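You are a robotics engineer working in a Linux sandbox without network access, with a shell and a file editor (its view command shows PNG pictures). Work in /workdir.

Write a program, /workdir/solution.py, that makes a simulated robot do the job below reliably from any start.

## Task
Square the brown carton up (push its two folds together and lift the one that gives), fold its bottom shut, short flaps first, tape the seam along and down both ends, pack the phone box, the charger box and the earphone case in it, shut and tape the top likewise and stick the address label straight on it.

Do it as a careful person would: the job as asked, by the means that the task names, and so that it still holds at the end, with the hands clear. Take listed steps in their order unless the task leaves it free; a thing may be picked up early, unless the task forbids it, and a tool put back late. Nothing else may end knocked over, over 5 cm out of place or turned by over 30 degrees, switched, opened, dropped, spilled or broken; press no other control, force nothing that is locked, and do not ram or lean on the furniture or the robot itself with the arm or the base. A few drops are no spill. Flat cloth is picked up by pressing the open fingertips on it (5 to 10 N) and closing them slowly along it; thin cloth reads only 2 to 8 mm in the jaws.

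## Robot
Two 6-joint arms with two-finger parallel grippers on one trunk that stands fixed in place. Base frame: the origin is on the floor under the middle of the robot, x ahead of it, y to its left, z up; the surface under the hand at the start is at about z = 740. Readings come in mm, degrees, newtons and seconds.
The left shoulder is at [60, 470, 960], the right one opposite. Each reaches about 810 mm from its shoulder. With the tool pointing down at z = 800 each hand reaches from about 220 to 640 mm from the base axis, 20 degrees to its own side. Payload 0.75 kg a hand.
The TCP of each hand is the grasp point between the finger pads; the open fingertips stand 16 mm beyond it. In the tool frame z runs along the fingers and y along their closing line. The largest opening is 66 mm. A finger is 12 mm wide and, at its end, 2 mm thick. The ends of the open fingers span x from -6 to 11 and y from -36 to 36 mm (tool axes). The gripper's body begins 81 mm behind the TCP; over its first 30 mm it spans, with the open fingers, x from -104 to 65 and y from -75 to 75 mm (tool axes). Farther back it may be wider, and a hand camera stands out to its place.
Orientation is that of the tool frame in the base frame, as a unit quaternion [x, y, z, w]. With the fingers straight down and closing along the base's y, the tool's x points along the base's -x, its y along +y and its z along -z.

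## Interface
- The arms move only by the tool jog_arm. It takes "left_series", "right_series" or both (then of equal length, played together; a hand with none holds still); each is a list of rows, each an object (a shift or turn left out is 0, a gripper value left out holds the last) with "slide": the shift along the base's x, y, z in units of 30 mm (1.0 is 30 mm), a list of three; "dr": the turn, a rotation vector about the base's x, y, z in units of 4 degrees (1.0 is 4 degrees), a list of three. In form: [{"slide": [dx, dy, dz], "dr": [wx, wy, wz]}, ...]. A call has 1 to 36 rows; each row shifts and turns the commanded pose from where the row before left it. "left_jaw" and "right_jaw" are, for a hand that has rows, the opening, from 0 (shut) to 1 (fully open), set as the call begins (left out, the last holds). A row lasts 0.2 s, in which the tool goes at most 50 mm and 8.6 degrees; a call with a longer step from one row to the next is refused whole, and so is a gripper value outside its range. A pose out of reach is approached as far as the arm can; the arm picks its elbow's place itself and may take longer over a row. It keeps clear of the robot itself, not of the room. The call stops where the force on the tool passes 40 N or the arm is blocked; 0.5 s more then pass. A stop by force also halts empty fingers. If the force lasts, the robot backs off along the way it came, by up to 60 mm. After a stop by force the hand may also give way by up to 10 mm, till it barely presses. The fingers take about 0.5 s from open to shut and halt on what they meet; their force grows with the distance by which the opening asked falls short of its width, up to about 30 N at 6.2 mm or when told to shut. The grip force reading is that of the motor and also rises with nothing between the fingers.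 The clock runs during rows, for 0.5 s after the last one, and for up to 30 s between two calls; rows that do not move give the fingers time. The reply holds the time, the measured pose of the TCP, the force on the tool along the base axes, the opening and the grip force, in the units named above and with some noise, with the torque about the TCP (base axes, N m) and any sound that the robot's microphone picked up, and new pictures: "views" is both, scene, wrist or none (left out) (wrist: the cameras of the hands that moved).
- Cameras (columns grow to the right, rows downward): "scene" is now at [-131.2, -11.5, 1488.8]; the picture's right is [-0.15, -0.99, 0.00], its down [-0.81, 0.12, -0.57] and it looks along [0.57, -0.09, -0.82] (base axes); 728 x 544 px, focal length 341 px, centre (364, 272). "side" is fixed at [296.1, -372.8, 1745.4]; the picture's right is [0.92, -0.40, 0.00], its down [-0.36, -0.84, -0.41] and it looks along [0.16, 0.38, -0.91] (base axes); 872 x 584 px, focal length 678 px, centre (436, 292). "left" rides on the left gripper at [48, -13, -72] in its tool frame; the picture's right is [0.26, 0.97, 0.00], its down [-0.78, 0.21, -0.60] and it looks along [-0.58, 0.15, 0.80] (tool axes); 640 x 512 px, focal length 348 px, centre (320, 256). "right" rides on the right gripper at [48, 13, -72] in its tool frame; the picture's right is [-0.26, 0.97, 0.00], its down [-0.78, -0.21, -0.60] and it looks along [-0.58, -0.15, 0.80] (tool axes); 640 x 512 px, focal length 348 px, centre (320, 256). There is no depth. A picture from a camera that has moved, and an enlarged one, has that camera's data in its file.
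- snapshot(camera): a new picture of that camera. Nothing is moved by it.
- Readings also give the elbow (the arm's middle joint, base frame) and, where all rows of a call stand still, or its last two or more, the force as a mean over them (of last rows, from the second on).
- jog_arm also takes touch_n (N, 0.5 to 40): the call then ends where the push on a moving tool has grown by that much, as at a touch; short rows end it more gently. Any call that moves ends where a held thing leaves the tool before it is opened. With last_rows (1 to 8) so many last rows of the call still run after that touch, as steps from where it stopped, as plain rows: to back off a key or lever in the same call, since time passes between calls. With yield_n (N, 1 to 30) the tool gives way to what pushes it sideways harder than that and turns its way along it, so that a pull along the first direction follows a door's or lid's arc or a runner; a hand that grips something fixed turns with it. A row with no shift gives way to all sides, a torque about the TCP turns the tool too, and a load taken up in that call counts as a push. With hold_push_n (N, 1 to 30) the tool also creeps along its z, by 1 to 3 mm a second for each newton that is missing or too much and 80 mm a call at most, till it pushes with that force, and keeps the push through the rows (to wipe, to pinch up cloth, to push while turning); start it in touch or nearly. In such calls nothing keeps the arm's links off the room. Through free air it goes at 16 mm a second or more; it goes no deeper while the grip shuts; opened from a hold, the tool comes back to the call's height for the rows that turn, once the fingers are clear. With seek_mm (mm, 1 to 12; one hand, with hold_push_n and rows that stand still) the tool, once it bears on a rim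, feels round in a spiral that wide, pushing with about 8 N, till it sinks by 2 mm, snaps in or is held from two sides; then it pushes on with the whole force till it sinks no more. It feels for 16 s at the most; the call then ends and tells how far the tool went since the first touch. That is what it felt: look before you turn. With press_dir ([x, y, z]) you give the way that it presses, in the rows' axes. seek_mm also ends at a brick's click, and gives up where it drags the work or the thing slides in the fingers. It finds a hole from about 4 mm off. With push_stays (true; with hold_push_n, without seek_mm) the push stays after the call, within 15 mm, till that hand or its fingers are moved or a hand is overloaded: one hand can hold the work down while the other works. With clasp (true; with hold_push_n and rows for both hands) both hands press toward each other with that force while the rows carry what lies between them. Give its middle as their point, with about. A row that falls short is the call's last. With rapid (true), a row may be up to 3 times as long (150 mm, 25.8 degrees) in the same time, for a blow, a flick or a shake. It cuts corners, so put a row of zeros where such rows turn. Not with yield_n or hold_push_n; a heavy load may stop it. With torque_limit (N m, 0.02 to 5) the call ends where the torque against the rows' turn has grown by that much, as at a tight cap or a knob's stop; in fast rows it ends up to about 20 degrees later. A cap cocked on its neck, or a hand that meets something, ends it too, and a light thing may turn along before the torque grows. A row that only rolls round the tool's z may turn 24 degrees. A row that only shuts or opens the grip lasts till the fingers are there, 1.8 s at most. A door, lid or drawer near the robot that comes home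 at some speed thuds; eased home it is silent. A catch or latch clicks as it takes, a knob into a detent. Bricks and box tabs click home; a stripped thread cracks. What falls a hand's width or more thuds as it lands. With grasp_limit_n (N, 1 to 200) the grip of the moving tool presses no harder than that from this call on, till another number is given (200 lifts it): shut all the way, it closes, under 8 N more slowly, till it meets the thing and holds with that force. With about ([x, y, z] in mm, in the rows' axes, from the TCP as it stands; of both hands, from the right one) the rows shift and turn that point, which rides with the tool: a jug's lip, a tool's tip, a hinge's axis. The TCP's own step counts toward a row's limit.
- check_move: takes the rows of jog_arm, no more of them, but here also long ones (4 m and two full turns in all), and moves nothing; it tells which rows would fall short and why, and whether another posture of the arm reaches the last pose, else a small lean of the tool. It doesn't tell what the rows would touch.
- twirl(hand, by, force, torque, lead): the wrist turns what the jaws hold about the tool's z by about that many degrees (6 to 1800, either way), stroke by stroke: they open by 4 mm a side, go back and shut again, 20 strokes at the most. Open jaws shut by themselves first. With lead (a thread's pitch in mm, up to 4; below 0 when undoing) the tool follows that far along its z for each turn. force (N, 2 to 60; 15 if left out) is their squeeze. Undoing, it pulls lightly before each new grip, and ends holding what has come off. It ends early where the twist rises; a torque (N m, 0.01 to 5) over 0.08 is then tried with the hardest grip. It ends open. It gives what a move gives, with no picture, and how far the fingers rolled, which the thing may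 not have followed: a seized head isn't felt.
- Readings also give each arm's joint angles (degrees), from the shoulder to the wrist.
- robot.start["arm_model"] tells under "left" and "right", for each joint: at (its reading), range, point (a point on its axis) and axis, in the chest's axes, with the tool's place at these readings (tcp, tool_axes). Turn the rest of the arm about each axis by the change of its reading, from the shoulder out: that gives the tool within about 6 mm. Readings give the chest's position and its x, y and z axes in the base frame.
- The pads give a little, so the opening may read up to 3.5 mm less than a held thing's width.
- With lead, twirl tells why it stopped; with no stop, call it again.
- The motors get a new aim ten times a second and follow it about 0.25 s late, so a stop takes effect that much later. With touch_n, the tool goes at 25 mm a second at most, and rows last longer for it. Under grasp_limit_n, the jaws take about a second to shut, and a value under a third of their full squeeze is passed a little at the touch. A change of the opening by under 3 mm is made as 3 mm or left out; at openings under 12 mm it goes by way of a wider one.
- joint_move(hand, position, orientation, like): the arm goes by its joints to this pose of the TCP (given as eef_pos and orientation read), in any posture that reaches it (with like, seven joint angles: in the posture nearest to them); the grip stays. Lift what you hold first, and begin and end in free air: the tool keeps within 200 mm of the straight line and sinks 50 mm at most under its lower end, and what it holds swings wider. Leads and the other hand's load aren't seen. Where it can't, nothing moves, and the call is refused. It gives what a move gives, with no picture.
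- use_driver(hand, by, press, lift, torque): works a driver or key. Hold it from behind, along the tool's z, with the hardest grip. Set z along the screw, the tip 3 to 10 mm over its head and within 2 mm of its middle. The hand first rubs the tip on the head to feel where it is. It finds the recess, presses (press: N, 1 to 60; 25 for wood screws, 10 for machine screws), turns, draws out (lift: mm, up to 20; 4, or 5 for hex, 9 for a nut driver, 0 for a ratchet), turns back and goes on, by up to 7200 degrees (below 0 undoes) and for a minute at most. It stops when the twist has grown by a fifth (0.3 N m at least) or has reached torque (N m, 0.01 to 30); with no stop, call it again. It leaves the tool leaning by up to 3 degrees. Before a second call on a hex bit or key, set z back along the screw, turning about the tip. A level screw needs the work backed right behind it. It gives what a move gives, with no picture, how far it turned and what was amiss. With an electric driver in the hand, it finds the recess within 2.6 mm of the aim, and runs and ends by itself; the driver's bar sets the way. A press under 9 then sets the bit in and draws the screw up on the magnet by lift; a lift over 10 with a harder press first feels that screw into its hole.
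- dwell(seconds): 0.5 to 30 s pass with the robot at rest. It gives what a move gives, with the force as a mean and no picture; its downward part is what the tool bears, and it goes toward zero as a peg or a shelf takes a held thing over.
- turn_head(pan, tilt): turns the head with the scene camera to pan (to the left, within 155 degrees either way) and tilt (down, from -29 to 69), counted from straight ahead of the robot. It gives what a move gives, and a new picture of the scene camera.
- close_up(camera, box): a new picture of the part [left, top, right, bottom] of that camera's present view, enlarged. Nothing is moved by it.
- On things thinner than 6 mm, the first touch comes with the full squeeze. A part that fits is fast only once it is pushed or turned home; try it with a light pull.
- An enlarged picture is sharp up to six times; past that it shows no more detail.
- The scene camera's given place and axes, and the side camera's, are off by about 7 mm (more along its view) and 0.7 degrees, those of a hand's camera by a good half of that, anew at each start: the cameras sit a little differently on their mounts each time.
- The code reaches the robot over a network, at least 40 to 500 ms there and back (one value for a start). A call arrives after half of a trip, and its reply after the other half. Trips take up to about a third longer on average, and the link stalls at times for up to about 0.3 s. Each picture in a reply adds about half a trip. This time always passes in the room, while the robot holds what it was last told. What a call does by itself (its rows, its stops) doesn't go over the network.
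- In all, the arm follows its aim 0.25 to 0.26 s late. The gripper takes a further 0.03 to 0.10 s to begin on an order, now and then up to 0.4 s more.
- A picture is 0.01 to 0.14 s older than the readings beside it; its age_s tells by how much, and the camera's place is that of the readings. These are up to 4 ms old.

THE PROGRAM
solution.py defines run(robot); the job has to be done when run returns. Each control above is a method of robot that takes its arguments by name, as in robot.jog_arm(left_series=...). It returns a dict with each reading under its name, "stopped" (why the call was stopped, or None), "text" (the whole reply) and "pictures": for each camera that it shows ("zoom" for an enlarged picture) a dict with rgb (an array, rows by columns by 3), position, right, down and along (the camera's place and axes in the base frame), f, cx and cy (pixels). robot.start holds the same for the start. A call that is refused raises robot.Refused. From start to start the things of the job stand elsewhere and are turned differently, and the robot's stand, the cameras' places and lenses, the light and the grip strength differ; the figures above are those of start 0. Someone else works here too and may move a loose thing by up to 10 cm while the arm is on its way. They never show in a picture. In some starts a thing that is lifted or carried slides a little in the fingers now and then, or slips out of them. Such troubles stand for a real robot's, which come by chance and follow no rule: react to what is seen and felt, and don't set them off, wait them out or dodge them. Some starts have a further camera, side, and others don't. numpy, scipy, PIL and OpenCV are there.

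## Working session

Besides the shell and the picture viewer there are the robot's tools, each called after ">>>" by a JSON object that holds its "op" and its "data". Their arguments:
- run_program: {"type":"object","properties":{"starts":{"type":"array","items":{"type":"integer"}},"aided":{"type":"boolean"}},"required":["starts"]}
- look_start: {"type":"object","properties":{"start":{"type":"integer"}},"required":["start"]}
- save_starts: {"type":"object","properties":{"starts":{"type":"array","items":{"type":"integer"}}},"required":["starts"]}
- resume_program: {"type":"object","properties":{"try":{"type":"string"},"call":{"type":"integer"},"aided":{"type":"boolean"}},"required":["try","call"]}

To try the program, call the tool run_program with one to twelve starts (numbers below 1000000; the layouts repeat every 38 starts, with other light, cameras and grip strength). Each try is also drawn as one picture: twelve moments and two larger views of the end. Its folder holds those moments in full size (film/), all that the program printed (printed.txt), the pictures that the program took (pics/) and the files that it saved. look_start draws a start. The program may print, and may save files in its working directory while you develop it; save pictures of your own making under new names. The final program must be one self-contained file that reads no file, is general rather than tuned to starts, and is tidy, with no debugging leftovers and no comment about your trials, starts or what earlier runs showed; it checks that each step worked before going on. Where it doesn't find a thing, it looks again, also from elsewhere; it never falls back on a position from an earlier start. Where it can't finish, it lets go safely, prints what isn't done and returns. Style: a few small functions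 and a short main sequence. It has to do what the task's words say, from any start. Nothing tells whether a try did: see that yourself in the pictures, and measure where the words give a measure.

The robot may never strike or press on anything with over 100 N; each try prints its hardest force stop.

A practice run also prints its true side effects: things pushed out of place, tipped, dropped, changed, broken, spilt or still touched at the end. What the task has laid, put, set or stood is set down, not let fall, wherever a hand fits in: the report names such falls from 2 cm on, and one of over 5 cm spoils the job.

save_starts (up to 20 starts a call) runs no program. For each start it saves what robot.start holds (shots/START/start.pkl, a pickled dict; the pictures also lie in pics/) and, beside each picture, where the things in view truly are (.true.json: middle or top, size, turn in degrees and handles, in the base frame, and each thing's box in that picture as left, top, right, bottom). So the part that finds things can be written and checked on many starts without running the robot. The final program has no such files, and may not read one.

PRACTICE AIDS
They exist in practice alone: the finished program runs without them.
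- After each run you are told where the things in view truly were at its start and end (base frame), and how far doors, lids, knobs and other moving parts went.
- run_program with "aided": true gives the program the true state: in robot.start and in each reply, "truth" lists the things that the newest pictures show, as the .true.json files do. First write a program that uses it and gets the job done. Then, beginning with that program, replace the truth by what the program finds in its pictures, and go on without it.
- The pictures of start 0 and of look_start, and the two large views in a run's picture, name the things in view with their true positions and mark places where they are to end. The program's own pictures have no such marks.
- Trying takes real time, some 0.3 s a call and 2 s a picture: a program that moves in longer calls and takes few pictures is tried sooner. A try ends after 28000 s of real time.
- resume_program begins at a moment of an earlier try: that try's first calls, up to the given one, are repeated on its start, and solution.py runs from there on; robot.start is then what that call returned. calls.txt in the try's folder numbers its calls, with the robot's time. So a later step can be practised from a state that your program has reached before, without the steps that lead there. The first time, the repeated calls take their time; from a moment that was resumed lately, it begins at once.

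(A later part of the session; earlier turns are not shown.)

```bash
cd /workdir && wc -l src/*.py && cat src/tape.py
```

```text
   444 src/core.py
   274 src/find.py
   242 src/flaps.py
    31 src/flip.py
   257 src/goods.py
    68 src/job.py
   107 src/label.py
   248 src/scene.py
   263 src/sight.py
   183 src/square.py
   434 src/tape.py
  2551 total
# ---------------------------------------------------------------- taping

GUN_WEIGHT, ROLLER, LEG = 5.0, 12.0, 52.0
GUN_GRIP, GUN_TAIL, GUN_LEAN = GUN_HANDLE + 48 * X, GUN_HANDLE - 24 * X, 41
GUN_BALLS = [(vec(-8, 8, 0), 32), (GUN_HUB, 60)]
END_WALL = LONG / 2 + CARD + ROLLER
TAPE_MARK = 0.14        # by how much the colour of tape differs from the card's at least


def raised_gun(gun, angle):
    """The gun with its handle raised by angle and swung round, and its roller drawn in along the table."""
    R = turn(Z, 0.3 * angle) @ gun.R @ turn(Y, angle)
    return Pose(gun.p + (0.3 * Y - 1.6 * gun.R[:, 0]) * angle + Z * (8 * sin(angle) + GUN_HEIGHT * (cos(angle) - 1)), R)


def on_handle(gun, lean, flip=1, roll=0):
    """The fingertips round the gun's handle, with the hand tipped back by lean."""
    R = gun.R @ turn(X, roll) @ frame(X * sin(lean) - Z * cos(lean), y=-Y * flip)
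    return Pose(gun.p + gun.R @ (GUN_GRIP - 3 * Z) + R @ FINGERTIPS.p, R)


def levelled(gun):
    """The gun laid flat and the right side up about the place where it is gripped."""
    R = turn(Z, yaw_of(gun.R[:, 0]))
    return Pose(gun.p + (gun.R - R) @ GUN_GRIP, R)


def backed_off(pose, distance):
    return shifted(pose, -distance * pose.R[:, 2])


def first_clear(rig, paths, others=()):
    """The first of some paths that the right hand can come in to and follow, clear of the wall and others, if any."""
    def clear(poses):
        return (all(hand.reaches(pose) and hand.clearance(pose, [rig.scene.wall, *others], 60) > 5 for pose in poses)
                and np.abs(np.diff([hand.posture(pose) for pose in poses], axis=0)).max() < 90)

    hand = rig.right
    return next((path for path in paths if clear([backed_off(path[0], 75), backed_off(path[0], 40), *path])), None)


def gun_lift(rig, gun):
    """The fingertips' path from round the handle of the lying gun till it stands steeply, if the arm has one.

    Held out flat, the gun would droop in the jaws; this way it turns in them only till the hand's angle suits the stroke.
< truncated lines 139-216 >
...=16)
                rig.move({hand: path[3:]}, speed=10, jaws={hand: 0}, grasp_limit_n=200)
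                hand.hold(shifted(raised_gun(gun, 70), -hand.lag()), GUN_WEIGHT, GUN_BALLS)
                return gun, path
        find(rig, 'tape gun')
    raise Trouble('the tape gun cannot be picked up')


def carrying(low, high):
    """The gun's path between standing on the table and hanging beside the carton, on which it stays too steep to droop."""
    sweep = (yaw_of(high.R[:, 2]) - yaw_of(low.R[:, 2])) % 360
    turned = high._replace(R=turn(Z, -sweep) @ high.R)
    return [Pose(at_height(low.p + (high.p - low.p) * part ** 1.5, ramp(part, 0, low.p[2], 0.1, low.p[2] + 35, 0.7, high.p[2])),
                 turn(Z, sweep * part) @ blend(low, turned, part).R) for part in np.linspace(0, 1, 11)]


def return_gun(rig, gun, path, high):
    hand = rig.right
    rig.move({hand: carrying(shifted(hand.holding_at(path[-1]), 5 * Z), high)[::-1]})
    hand.release()
    rig.move({hand: path[::-1]}, speed=10, rest=2)
    let_go_of_gun(rig, gun)


def hoisting(gun, flip, lean, drag):
    """The fingertips' path from round the tail of the lying gun till it stands on its roller, pivoting in the jaws."""
    def fingertips(angle):
        R = leaning(-along, lean * max(0, 1 - angle / 88), y=cross(Z, along) * flip)
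        edge = tail + along * (length - drag * min(1, angle / 32))
        return Pose(edge + turn(cross(Z, along), angle) @ (24 * Z - length * along) + R @ FINGERTIPS.p, R)

    along, tail, length = level(yaw_of(gun.R[:, 0])), at_height(gun.p + gun.R @ GUN_TAIL, TABLE), ROLLER - GUN_TAIL[0]
    return [fingertips(angle) for angle in range(0, 97, 8)]


def plan_hoist(rig, guns, flip):
    """The first of some ways to lie from which the gun can be hoisted, and the path; None if there is none."""
    others = [rig.scene.carton, *rig.scene.feeder, *rig.scene.goods.values()]
    for gun in guns:
        paths = (hoisting(gun, flip, lean, drag) for drag in range(0, 241, 40) for lean in (25, 10, 38, -5, -20, -35))
        if path := first_clear(rig, (path for path in paths if gap(Thing(path[-1].p, X, (140, 140)), others) > 0), others):
            return gun, path
    return None


def hoist_gun(rig, home):
    """Lets the gun hang from its tail, and lays it down again near its home, the right side up; tells whether there was a way."""
    hand, gun, handle = rig.right, rig.scene.gun, home.p + home.R @ GUN_HANDLE
    goals = [lying_gun(GUN_HANDLE, handle[0] - back, handle[1] + 30, yaw_of(home.R[:, 0]) + twist)
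             for back in (0, 60) for twist in (0, 20, 40)]
    plans = ((plan_hoist(rig, [gun], flip), plan_hoist(rig, goals, flip * round(gun.R[2, 2]))) for flip in (1, -1))
    for (_, up), (goal, down) in islice(filter(all, plans), 1):
        if grip_gun(rig, up[0]):
            hand.hold(hand.pose, GUN_WEIGHT, [(190 * Z, 60)])
            rig.move({hand: up + [shifted(up[-1], 25 * Z)]}, speed=12); hsee(rig,'up')
            rig.swing({hand: shifted(down[-1], 25 * Z)}); hsee(rig,'over')
            rig.move({hand: down[::-1]}, speed=12, rest=2); hsee(rig,'down')
            let_go_of_gun(rig, goal)
        return True
    return False


def way_into_the_open(scene):
    """The shift that takes the gun to the free table between the carton and the wall."""
    return vec(scene.edge + 190, min(scene.side + 240, -390), TABLE) - block_round(scene.gun).centre


def lay_gun_over(rig):
    """Slides the gun, which stands on edge, into the open and tips it onto a side; tells whether there was a way."""
    def tipped(pose, angle):
        pivot, R = at_height(gun.p + gun.R @ GUN_HUB, TABLE) + way * GUN_HEIGHT, turn(cross(Z, way), angle)
        return Pose(pivot + shift + R @ (pose.p - pivot), R @ pose.R)

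    scene, gun = rig.scene, rig.scene.gun
    tail = levelled(shifted(gun, -55 * gun.R[:, 0]))
    tail = shifted(tail, Z * max(0, TABLE + 25 - tail.p[2]))
    grips = [on_handle(tail, lean, flip) for lean in (10, 25, -5, 40, -20) for flip in (-1, 1)]
    for side, part, aside in product((-1, 1), (1, 0.5, 0), (40, 0, 80)):
        way = side * level(yaw_of(gun.R[:, 2]))
        shift = part * way_into_the_open(scene) - aside * way
        paths = ([grip, *(tipped(grip, angle) for angle in (0, 14, 28, 42)), backed_off(tipped(grip, 42), 75)] for grip in grips)
        if gap(block_round(tipped(gun, 90), -12), [scene.carton, scene.placard, scene.wall]) > 0:
            if path := first_clear(rig, paths, [scene.carton, scene.placard]):
                if grip_gun(rig, path[0]):
                    rig.move({rig.right: path[:-1]}, speed=10); hsee(rig,'tipped')
                    let_go_of_gun(rig, tipped(gun, 90))
                return True
    return False


def on_roller(gun, toward):
    """The ways for the fingertips to get round the gun's roller, clear of the blade, with the hand tipped about that way."""
    for lean, swing, flip in product((20, 35, 48, 8), (0, 25, -25, 50, -50, 80, -80), (1, -1)):
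        z = -Z * cos(lean) - turn(Z, swing) @ toward * sin(lean)
        R = frame(z, y=flip * cross(gun.R[:, 2], z))
        if 15 < yaw_of(R[:, 1] @ gun.R) % 180 < 88:
            yield Pose(at_height(gun.p + 8 * z, max(gun.p[2] + 8 * z[2], TABLE + 10)), R)


def tow_gun(rig):
    """Tows a gun whose handle can't be got at into the open by its roller; tells whether there was a way."""
    scene, gun, shift = rig.scene, rig.scene.gun, way_into_the_open(rig.scene)
    paths = ([*(shifted(grip, shift * part * s) for s in (0, 0.5, 1)), backed_off(shifted(grip, shift * part), 75)]
             for part in (1, 0.5) for grip in on_roller(gun, rig.right.homeward(gun.p)))
    path = norm(shift) > 30 and first_clear(rig, paths, [scene.carton, scene.placard])
    if path and grip_gun(rig, path[0]):
        rig.move({rig.right: path[:-1]}, speed=10); hsee(rig,'towed')
        let_go_of_gun(rig, shifted(gun, path[-2].p - path[0].p))
    return bool(path)


def bring_gun_home(rig):
    """Sees to it that the gun, if it was taken, lies as it did."""
    def shift_by_handle():
        if not lies_flat(gun):
            return lay_gun_over(rig)
        return turned < 60 and slide_gun(rig, [home]) or hoist_gun(rig, home) or slide_gun(rig, roomier(gun, home))

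    for _ in range(10):
        home = rig.scene.gun_home
        if not home:
            return
        gun = find_fallen_gun(rig)
        turned = norm(turn_between(gun.R, home.R))
        if norm(gun.p + gun.R @ GUN_HUB - home.p - home.R @ GUN_HUB) < 20 and turned < 10:
            rig.scene.gun_home = None
        elif not (shift_by_handle() or tow_gun(rig)):
            break
    raise Trouble('the tape gun cannot be laid back')


def slipped(gun, values):
    """The held gun's pose after it has turned about the place where it is gripped, and slid."""
    R = gun.R @ rotation(values[:3])
    return Pose(gun.p + gun.R @ (GUN_GRIP + values[3:]) - R @ GUN_GRIP, R)


def match_gun(views, gun):
    """How far the gun has turned and slid from this pose; its roll, which shows best, is matched first."""
    def model(values, eye):
        return gun_at(slipped(gun, values), eye)

    def with_roll_in_place(droop):
        values = np.r_[droop * Y, ZERO]
        scores = agreement(views, model, values, 4, slides @ gun.R.T)
        return Match(values + np.r_[ZERO, slides[scores.argmax()]], scores.max())

    slides = np.array(list(product(steps(16, 4), steps(12, 4), steps(12, 4))))
    guesses = sorted(map(with_roll_in_place, range(-18, 25, 3)), key=lambda guess: -guess.score)
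    return best_of(refine(views, model, guess.values, vec(2, 5, 2, 6, 4, 4)) for guess in guesses[:4])


def sight_gun(rig):
    """Looks how the gun sits in the hand: it droops as it is lifted, and may slide."""
    hand = rig.right
    for _ in range(3):
        views = [look_at(rig, rig.head, hand.pose.p + hand.pose.R @ GUN_HUB, 200), look(rig, rig.left.camera)]
        match = match_gun(views, hand.pose)
        if match.score > SURE['held gun']:
            hand.hold(slipped(hand.pose, match.values), GUN_WEIGHT, GUN_BALLS)
            return
    raise Trouble('the tape gun has slipped in the hand')


def beside_seam(box):
    """The left hand's shut fingers on the far long flap, clear of the gun."""
    far = cross(box.along, Z)
    toward = unit(far + 0.7 * box.along)
    return Pose(box.top + far * 52 + box.along * 20 + 6 * Z, leaning(toward, 45, x=toward))


class Stroke:
    """The roller's run over a carton: up one end wall, along the seam and down the other."""

    def __init__(self, rig, box, press):
        self.rig, self.press, self.aside, self.stop = rig, press, 0.0, None
        self.axes = np.c_[box.along, cross(Z, box.along), Z]
        self.origin = box.top + Z * CARD / 2

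    def pose(self, along, up, tilt, ahead=0.0, down=0.0):
        """The roller this far along the seam and above the shut flaps, the handle tilted forward, pressing."""
        R = self.axes @ frame(Y, x=-Z * cos(tilt) - X * sin(tilt))
        return Pose(self.origin + self.axes @ vec(along, self.aside, up), R, self.axes @ vec(ahead, 0, -down))

    def place(self):
        """Where the roller is: along the seam, across it and above the flaps."""
        return (self.rig.right.pose.p - self.origin) @ self.axes

    def go(self, *stops):
        """Moves through some stops; tells what was heard."""
        self.rig.heard.clear()
        self.stop = stops[-1]
        self.rig.move({self.rig.right: [self.pose(*stop) for stop in stops]}, speed=10); gsee(self.rig,np.round(stops[-1]),self.rig.scene.box)
        return self.rig.heard

    def roll(self, along):
        """Rolls on along the top; the roller runs where it points, so it is steered back to the seam."""
        self.aside = float(np.clip(self.aside - 0.7 * self.place()[1], -18, 18))
        self.go((along, ROLLER, ramp(along, -95, -25, -50, 0, 20, 15, 100, 42), 1, self.press))

    def lay(self, *places):
        for along in places:
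            self.origin = self.origin + Z * 0.8 * (self.place()[2] - ROLLER)
            self.roll(along)

    def climb(self):
        """Lays the first leg, rolls over the edge and lays half of the seam."""
        press = 0.85 * self.press
        self.go((-150, 15, -24), (-END_WALL - 27, -LEG, -40), (-END_WALL - 15, -LEG, -46))
        self.rig.settle(self.rig.right)
        self.go((-END_WALL, -LEG, -46), (-END_WALL, -LEG, -46, press))
        self.origin = self.origin + self.axes[:, 0] * (self.place()[0] + END_WALL)
        self.go((-END_WALL, -25, -44, press), (-END_WALL, -8, -35, press))
        wall = self.place()[0]
        for up in range(-2, 26, 3):
            self.go((-END_WALL, up, -35, ramp(up, -2, press, 4, 5)))
            if self.place()[0] > wall + 9:
                break
        self.lay(*(along for along in (-95, -70, -45, -15) if along > self.place()[0]))

    def finish(self):
        """Rolls on till the roller drops over the far edge, lays the second leg and cuts the tape."""
        press = 0.85 * self.press
        self.lay(15, 45, 72, 95)
        for along in range(101, 170, 6):
            self.roll(along)
            if self.place()[2] < ROLLER - 7:
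                break
        self.aside = 0.0
        self.go((END_WALL + 5, -4, 48, 0, 1), (END_WALL + 3, -18, 53))
        self.go((END_WALL, -18, 53, -press, 1))
        wall = self.place()[0]
        self.go((wall, -LEG, 53, -press))
        for tilt in range(46, 28, -4):
            if 'snap' in self.go((wall, -LEG, tilt, -press)):
                break

    def leave(self):
        """Takes the roller off the carton and up."""
        if self.stop:
            (along, _, up), tilt = self.place(), self.stop[2]
            out = math.copysign(1, along)
            if up < 0:
                self.go((along + 10 * out, up, tilt), (along + 26 * out, up, 32 * out), (along + 24 * out, 0, 30 * out))
            self.go((along, 42, 0.45 * tilt))


def tape_seam(rig, press):
    """Tapes the seam that the left hand holds shut, and lays the gun back."""
    (left, right), box = rig.arms, rig.scene.box
    stroke = Stroke(rig, box, press)
    gun, path = take_gun(rig)
    beside = stroke.pose(-150, 36, -12)
    try:
        rig.move({right: carrying(right.target, beside)})
        sight_gun(rig)
        stroke.climb()
        press_on(rig, beside_seam(box), 0)
        stroke.finish()
    finally:
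        if right.load:
            stroke.leave()
            rig.move({left: shifted(left.target, 80 * Z)})
            rig.retire(left)
            return_gun(rig, gun, path, beside)


def tape_marks(view, points, across):
    """By how much the colour just beside each of the points differs from that of the card farther out, on both sides."""
    rows = np.array([[point + across * aside for aside in (-13, 13, -36, 36)] for point in points])
    shades = cv2.GaussianBlur(np.log(view.rgb + np.float32(12)), (0, 0), 2)
    shades = cv2.remap(shades, np.float32(view.pixels(rows)), None, cv2.INTER_LINEAR)
    return np.linalg.norm(shades[:, :2] - shades[:, 2:], axis=-1).min(1) * view.shows(rows).all(1)


def is_taped(rig):
    """Looks whether tape lies along the shut seam and down both ends; glare may hide it from one side."""
    box = find_box(rig, rig.scene.box._replace(flaps=SHUT, taped=True))
    seam, across = [box.top + box.along * x for x in steps(100, 13)], cross(Z, box.along)
    on_seam, on_ends = tape_marks(look_at(rig, rig.head, box.top, 150), seam, across), np.zeros((2, 3))
    for arm, on_end in zip(rig.arms, on_ends):
        end = box.top + box.along * arm.side * (LONG / 2 + CARD)
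        for swing, height in ((0, 110), (25, 170)):
            if min(on_end) < TAPE_MARK:
                out = turn(Z, swing) @ unit(box.along * arm.side + arm.homeward(end))
                rig.swing({arm: arm.camera.aiming(end + out * 170 + height * Z, end - 25 * Z)}, jaws={arm: 66})
                view = look(rig, arm.camera)
                on_seam = np.maximum(on_seam, tape_marks(view, seam, across))
                on_end[:] = np.maximum(on_end, tape_marks(view, [end - Z * depth for depth in (14, 23, 32)], across))
        rig.retire(arm)
    pr('   tape',on_seam.min()*100,on_ends*100)
    return min(on_seam.min(), on_ends.min()) > TAPE_MARK


def seal(rig, fold):
    """Shuts the upper flaps, which fold gets ready, and tapes them."""
    def shut_by():
        return min(rig.scene.box.flaps[1::2])

    presses = [12, 11, 9]
    while shut_by() < 76 or not is_taped(rig):
        if not presses:
            raise Trouble('the tape does not stick')
        if rig.scene.box.taped:
            find_box(rig, rig.scene.box._replace(taped=False), *SIDES)
        if shut_by() < 45:
            fold(rig)
        elif shut_by() < 76:
            push_long_flaps(rig, *rig.arms)
        hold_shut(rig)
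        tape_seam(rig, presses.pop())
        bring_gun_home(rig)
```

```bash
cd /workdir && sed -n 40,125p src/tape.py && cat src/job.py && cat x/g1.py
```

```text
def gun_lift(rig, gun):
    """The fingertips' path from round the handle of the lying gun till it stands steeply, if the arm has one.

    Held out flat, the gun would droop in the jaws; this way it turns in them only till the hand's angle suits the stroke.
    """
    paths = ([on_handle(raised_gun(gun, angle), min(lean + angle, GUN_LEAN), roll=roll) for angle in range(0, 71, 10)]
             for roll, lean in product((0, 4), (30, 26, 22, 34)))
    return first_clear(rig, paths)


def grip_gun(rig, pose):
    """Shuts the right hand on the gun that lies on the table; tells whether it has it."""
    hand = rig.right
    rig.swing({hand: shifted(backed_off(pose, 75), 15 * Y)}, jaws={hand: 60})
    rig.reach({hand: backed_off(pose, 40)})
    rig.reach({hand: pose}, speed=15)
    rig.grip(hand, 0); rig.show('gripped',hand)
    if abs(hand.width - 21) < 6:
        rig.scene.gun = None
        return True
    let_go_of_gun(rig, rig.scene.gun)
    return False


def let_go_of_gun(rig, gun):
    hand, rig.scene.gun = rig.right, gun
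    hand.release()
    rig.grip(hand, 60)
    rig.move({hand: backed_off(hand.target, 75)})


def slide_gun(rig, goals):
    """Slides the lying gun along the table by its handle, to the first of some goals that it can; tells whether there was one."""
    def handle(gun):
        return shifted(levelled(gun), levelled(gun).R @ GUN_GRIP)

    for goal in goals:
        stops = [blend(handle(rig.scene.gun), handle(goal), part) for part in np.linspace(0, 1, 7)]
        stops = [Pose(p - R @ GUN_GRIP, R) for p, R, _ in stops]
        rooms = [[gap(block_round(stop), [other]) for stop in stops] for other in (rig.scene.carton, rig.scene.placard)]
        paths = ([on_handle(stop, lean, flip) for stop in stops] for flip in (-1, 1) for lean in (10, 25, 40, -10, -25))
        unhindered = all(min(room) > min(0, room[0], room[-1]) - 12 for room in rooms)
        if path := unhindered and first_clear(rig, paths, [rig.scene.carton]):
            if grip_gun(rig, path[0]):
                rig.move({rig.right: path + [shifted(path[-1], ZERO, unit(path[-1].p - path[-2].p))]}, speed=10); hsee(rig,'slid')
                let_go_of_gun(rig, goal)
            return True
    return False


def roomier(gun, home):
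    """Ways for a gun that has fallen awkwardly to lie nearer to its home and more as it did, the nearest first."""
    here, there = (pose.p + pose.R @ GUN_GRIP for pose in (gun, home))
    yaw, twist, rest = yaw_of(gun.R[:, 0]), wrap(yaw_of(home.R[:, 0]) - yaw_of(gun.R[:, 0])), GUN_RESTS[int(gun.R[2, 2] < 0)]
    return [lying_gun(GUN_GRIP, *(here + (there + 70 * Y - here) * part)[:2], yaw + twist * turned, *rest)
            for turned, part in product((1, 0.6, 0.3, 0), (1, 0.5))]


def handier(rig, gun):
    """The ways for the gun to lie from which the hand can well lift it, the nearest first."""
    def shifted_round(back, aside, twist):
        return Pose(gun.p + vec(-back, aside, 0), turn(Z, twist) @ gun.R)

    for option in sorted(product((0, 40, 80, 120), (0, 20, 40, 60, 80), range(0, 50, 4)), key=vec(1, 1, 2).dot):
        if all(gun_lift(rig, shifted_round(*option + error)) for error in (ZERO, vec(-10, 0, -5), vec(0, -8, 2))):
            yield shifted_round(*option)


def take_gun(rig):
    """Picks the tape gun up; gives how it lay, and the path along which it was raised."""
    hand, scene = rig.right, rig.scene
    for _ in range(6):
        hub = scene.gun.p + scene.gun.R @ GUN_HUB
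        ahead = turn(Z, 28) @ -hand.homeward(hub)
        rig.swing({hand: hand.raised(Pose(hub + 28 * ahead, leaning(-ahead, 28, x=ahead)), 160)}, jaws={hand: 66})
        if confirm(rig, hand, 'tape gun', at_height(hub, TABLE), scene.gun.R[:, 0]):
            gun, path = scene.gun, gun_lift(rig, scene.gun)
            scene.gun_home = scene.gun_home or gun
            if not path:
                slide_gun(rig, handier(rig, gun))
            elif grip_gun(rig, path[0]):
                rig.move({hand: path[:3]}, speed=10, grasp_limit_n=16)
                rig.move({hand: path[3:]}, speed=10, jaws={hand: 0}, grasp_limit_n=200)
                hand.hold(shifted(raised_gun(gun, 70), -hand.lag()), GUN_WEIGHT, GUN_BALLS)
# ---------------------------------------------------------------- the job

def let_go(rig):
    """Sets down what the hands still hold, and draws them back from what they touch."""
    for arm in rig.arms:
        with suppress(Trouble):
            if arm.load:
                rig.feel({arm: -Z}, most=arm.pose.p[2] - TABLE)
        arm.release()
        with suppress(Trouble):
            rig.move({arm: arm.pose}, jaws={arm: max(30, arm.width + 12)}, rest=3, grasp_limit_n=200)
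            if arm.pose.p[2] < TABLE + 260:
                rig.move({arm: [arm.raised(backed_off(arm.pose, 30), 20), arm.raised(backed_off(arm.pose, 60), 70)]}, speed=15)
    with suppress(Trouble):
        rig.retire()


def find_carton(rig):
    scene = rig.scene
    if scene.box:
        find_box(rig, scene.box._replace(taped=False), *SIDES)
    elif scene.carton:
        find_loose_carton(rig)
        for name in STOWAGE:
            find(rig, name)


def look_again(rig):
    """Finds the carton after trouble, and brings the tape gun back if it was dropped."""
    find_carton(rig)
    if rig.scene.gun_home:
        bring_gun_home(rig)
        find_carton(rig)


def attempt(rig, step):
    """Tells whether a step worked; after trouble it is taken up again from what is then seen."""
    for retry in range(4):
        try:
            if retry:
                look_again(rig)
            step(rig)
            return True
        except Exception as trouble:
            print(f'Trouble: {trouble}'); dev_trouble(rig,trouble)
            let_go(rig)
    return False


STEPS = {
    'calibrate the arms': calibrate,
    'find the things': survey,
    'square the carton up': square_up,
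    'shut and tape its bottom': lambda rig: seal(rig, fold_bottom),
    'turn it over': turn_over,
    **{f'pack the {name}': partial(pack_good, name=name) for name in STOWAGE},
    'shut and tape its top': lambda rig: seal(rig, fold_top),
    'stick the label on': stick_label,
}


def run(robot):
    rig = Rig(robot)
    for done, step in enumerate(STEPS.values()):
        if not attempt(rig, step):
            print('Not done: ' + ', '.join(list(STEPS)[done:]))
            return
    print('The carton is packed, taped and labelled.')
def main(b):
    if 'DRY' in globals(): return
    look_again(b)
    pr('home',b.scene.gun_home)
    b.zoom(vec(520,-390,TABLE),420)
```

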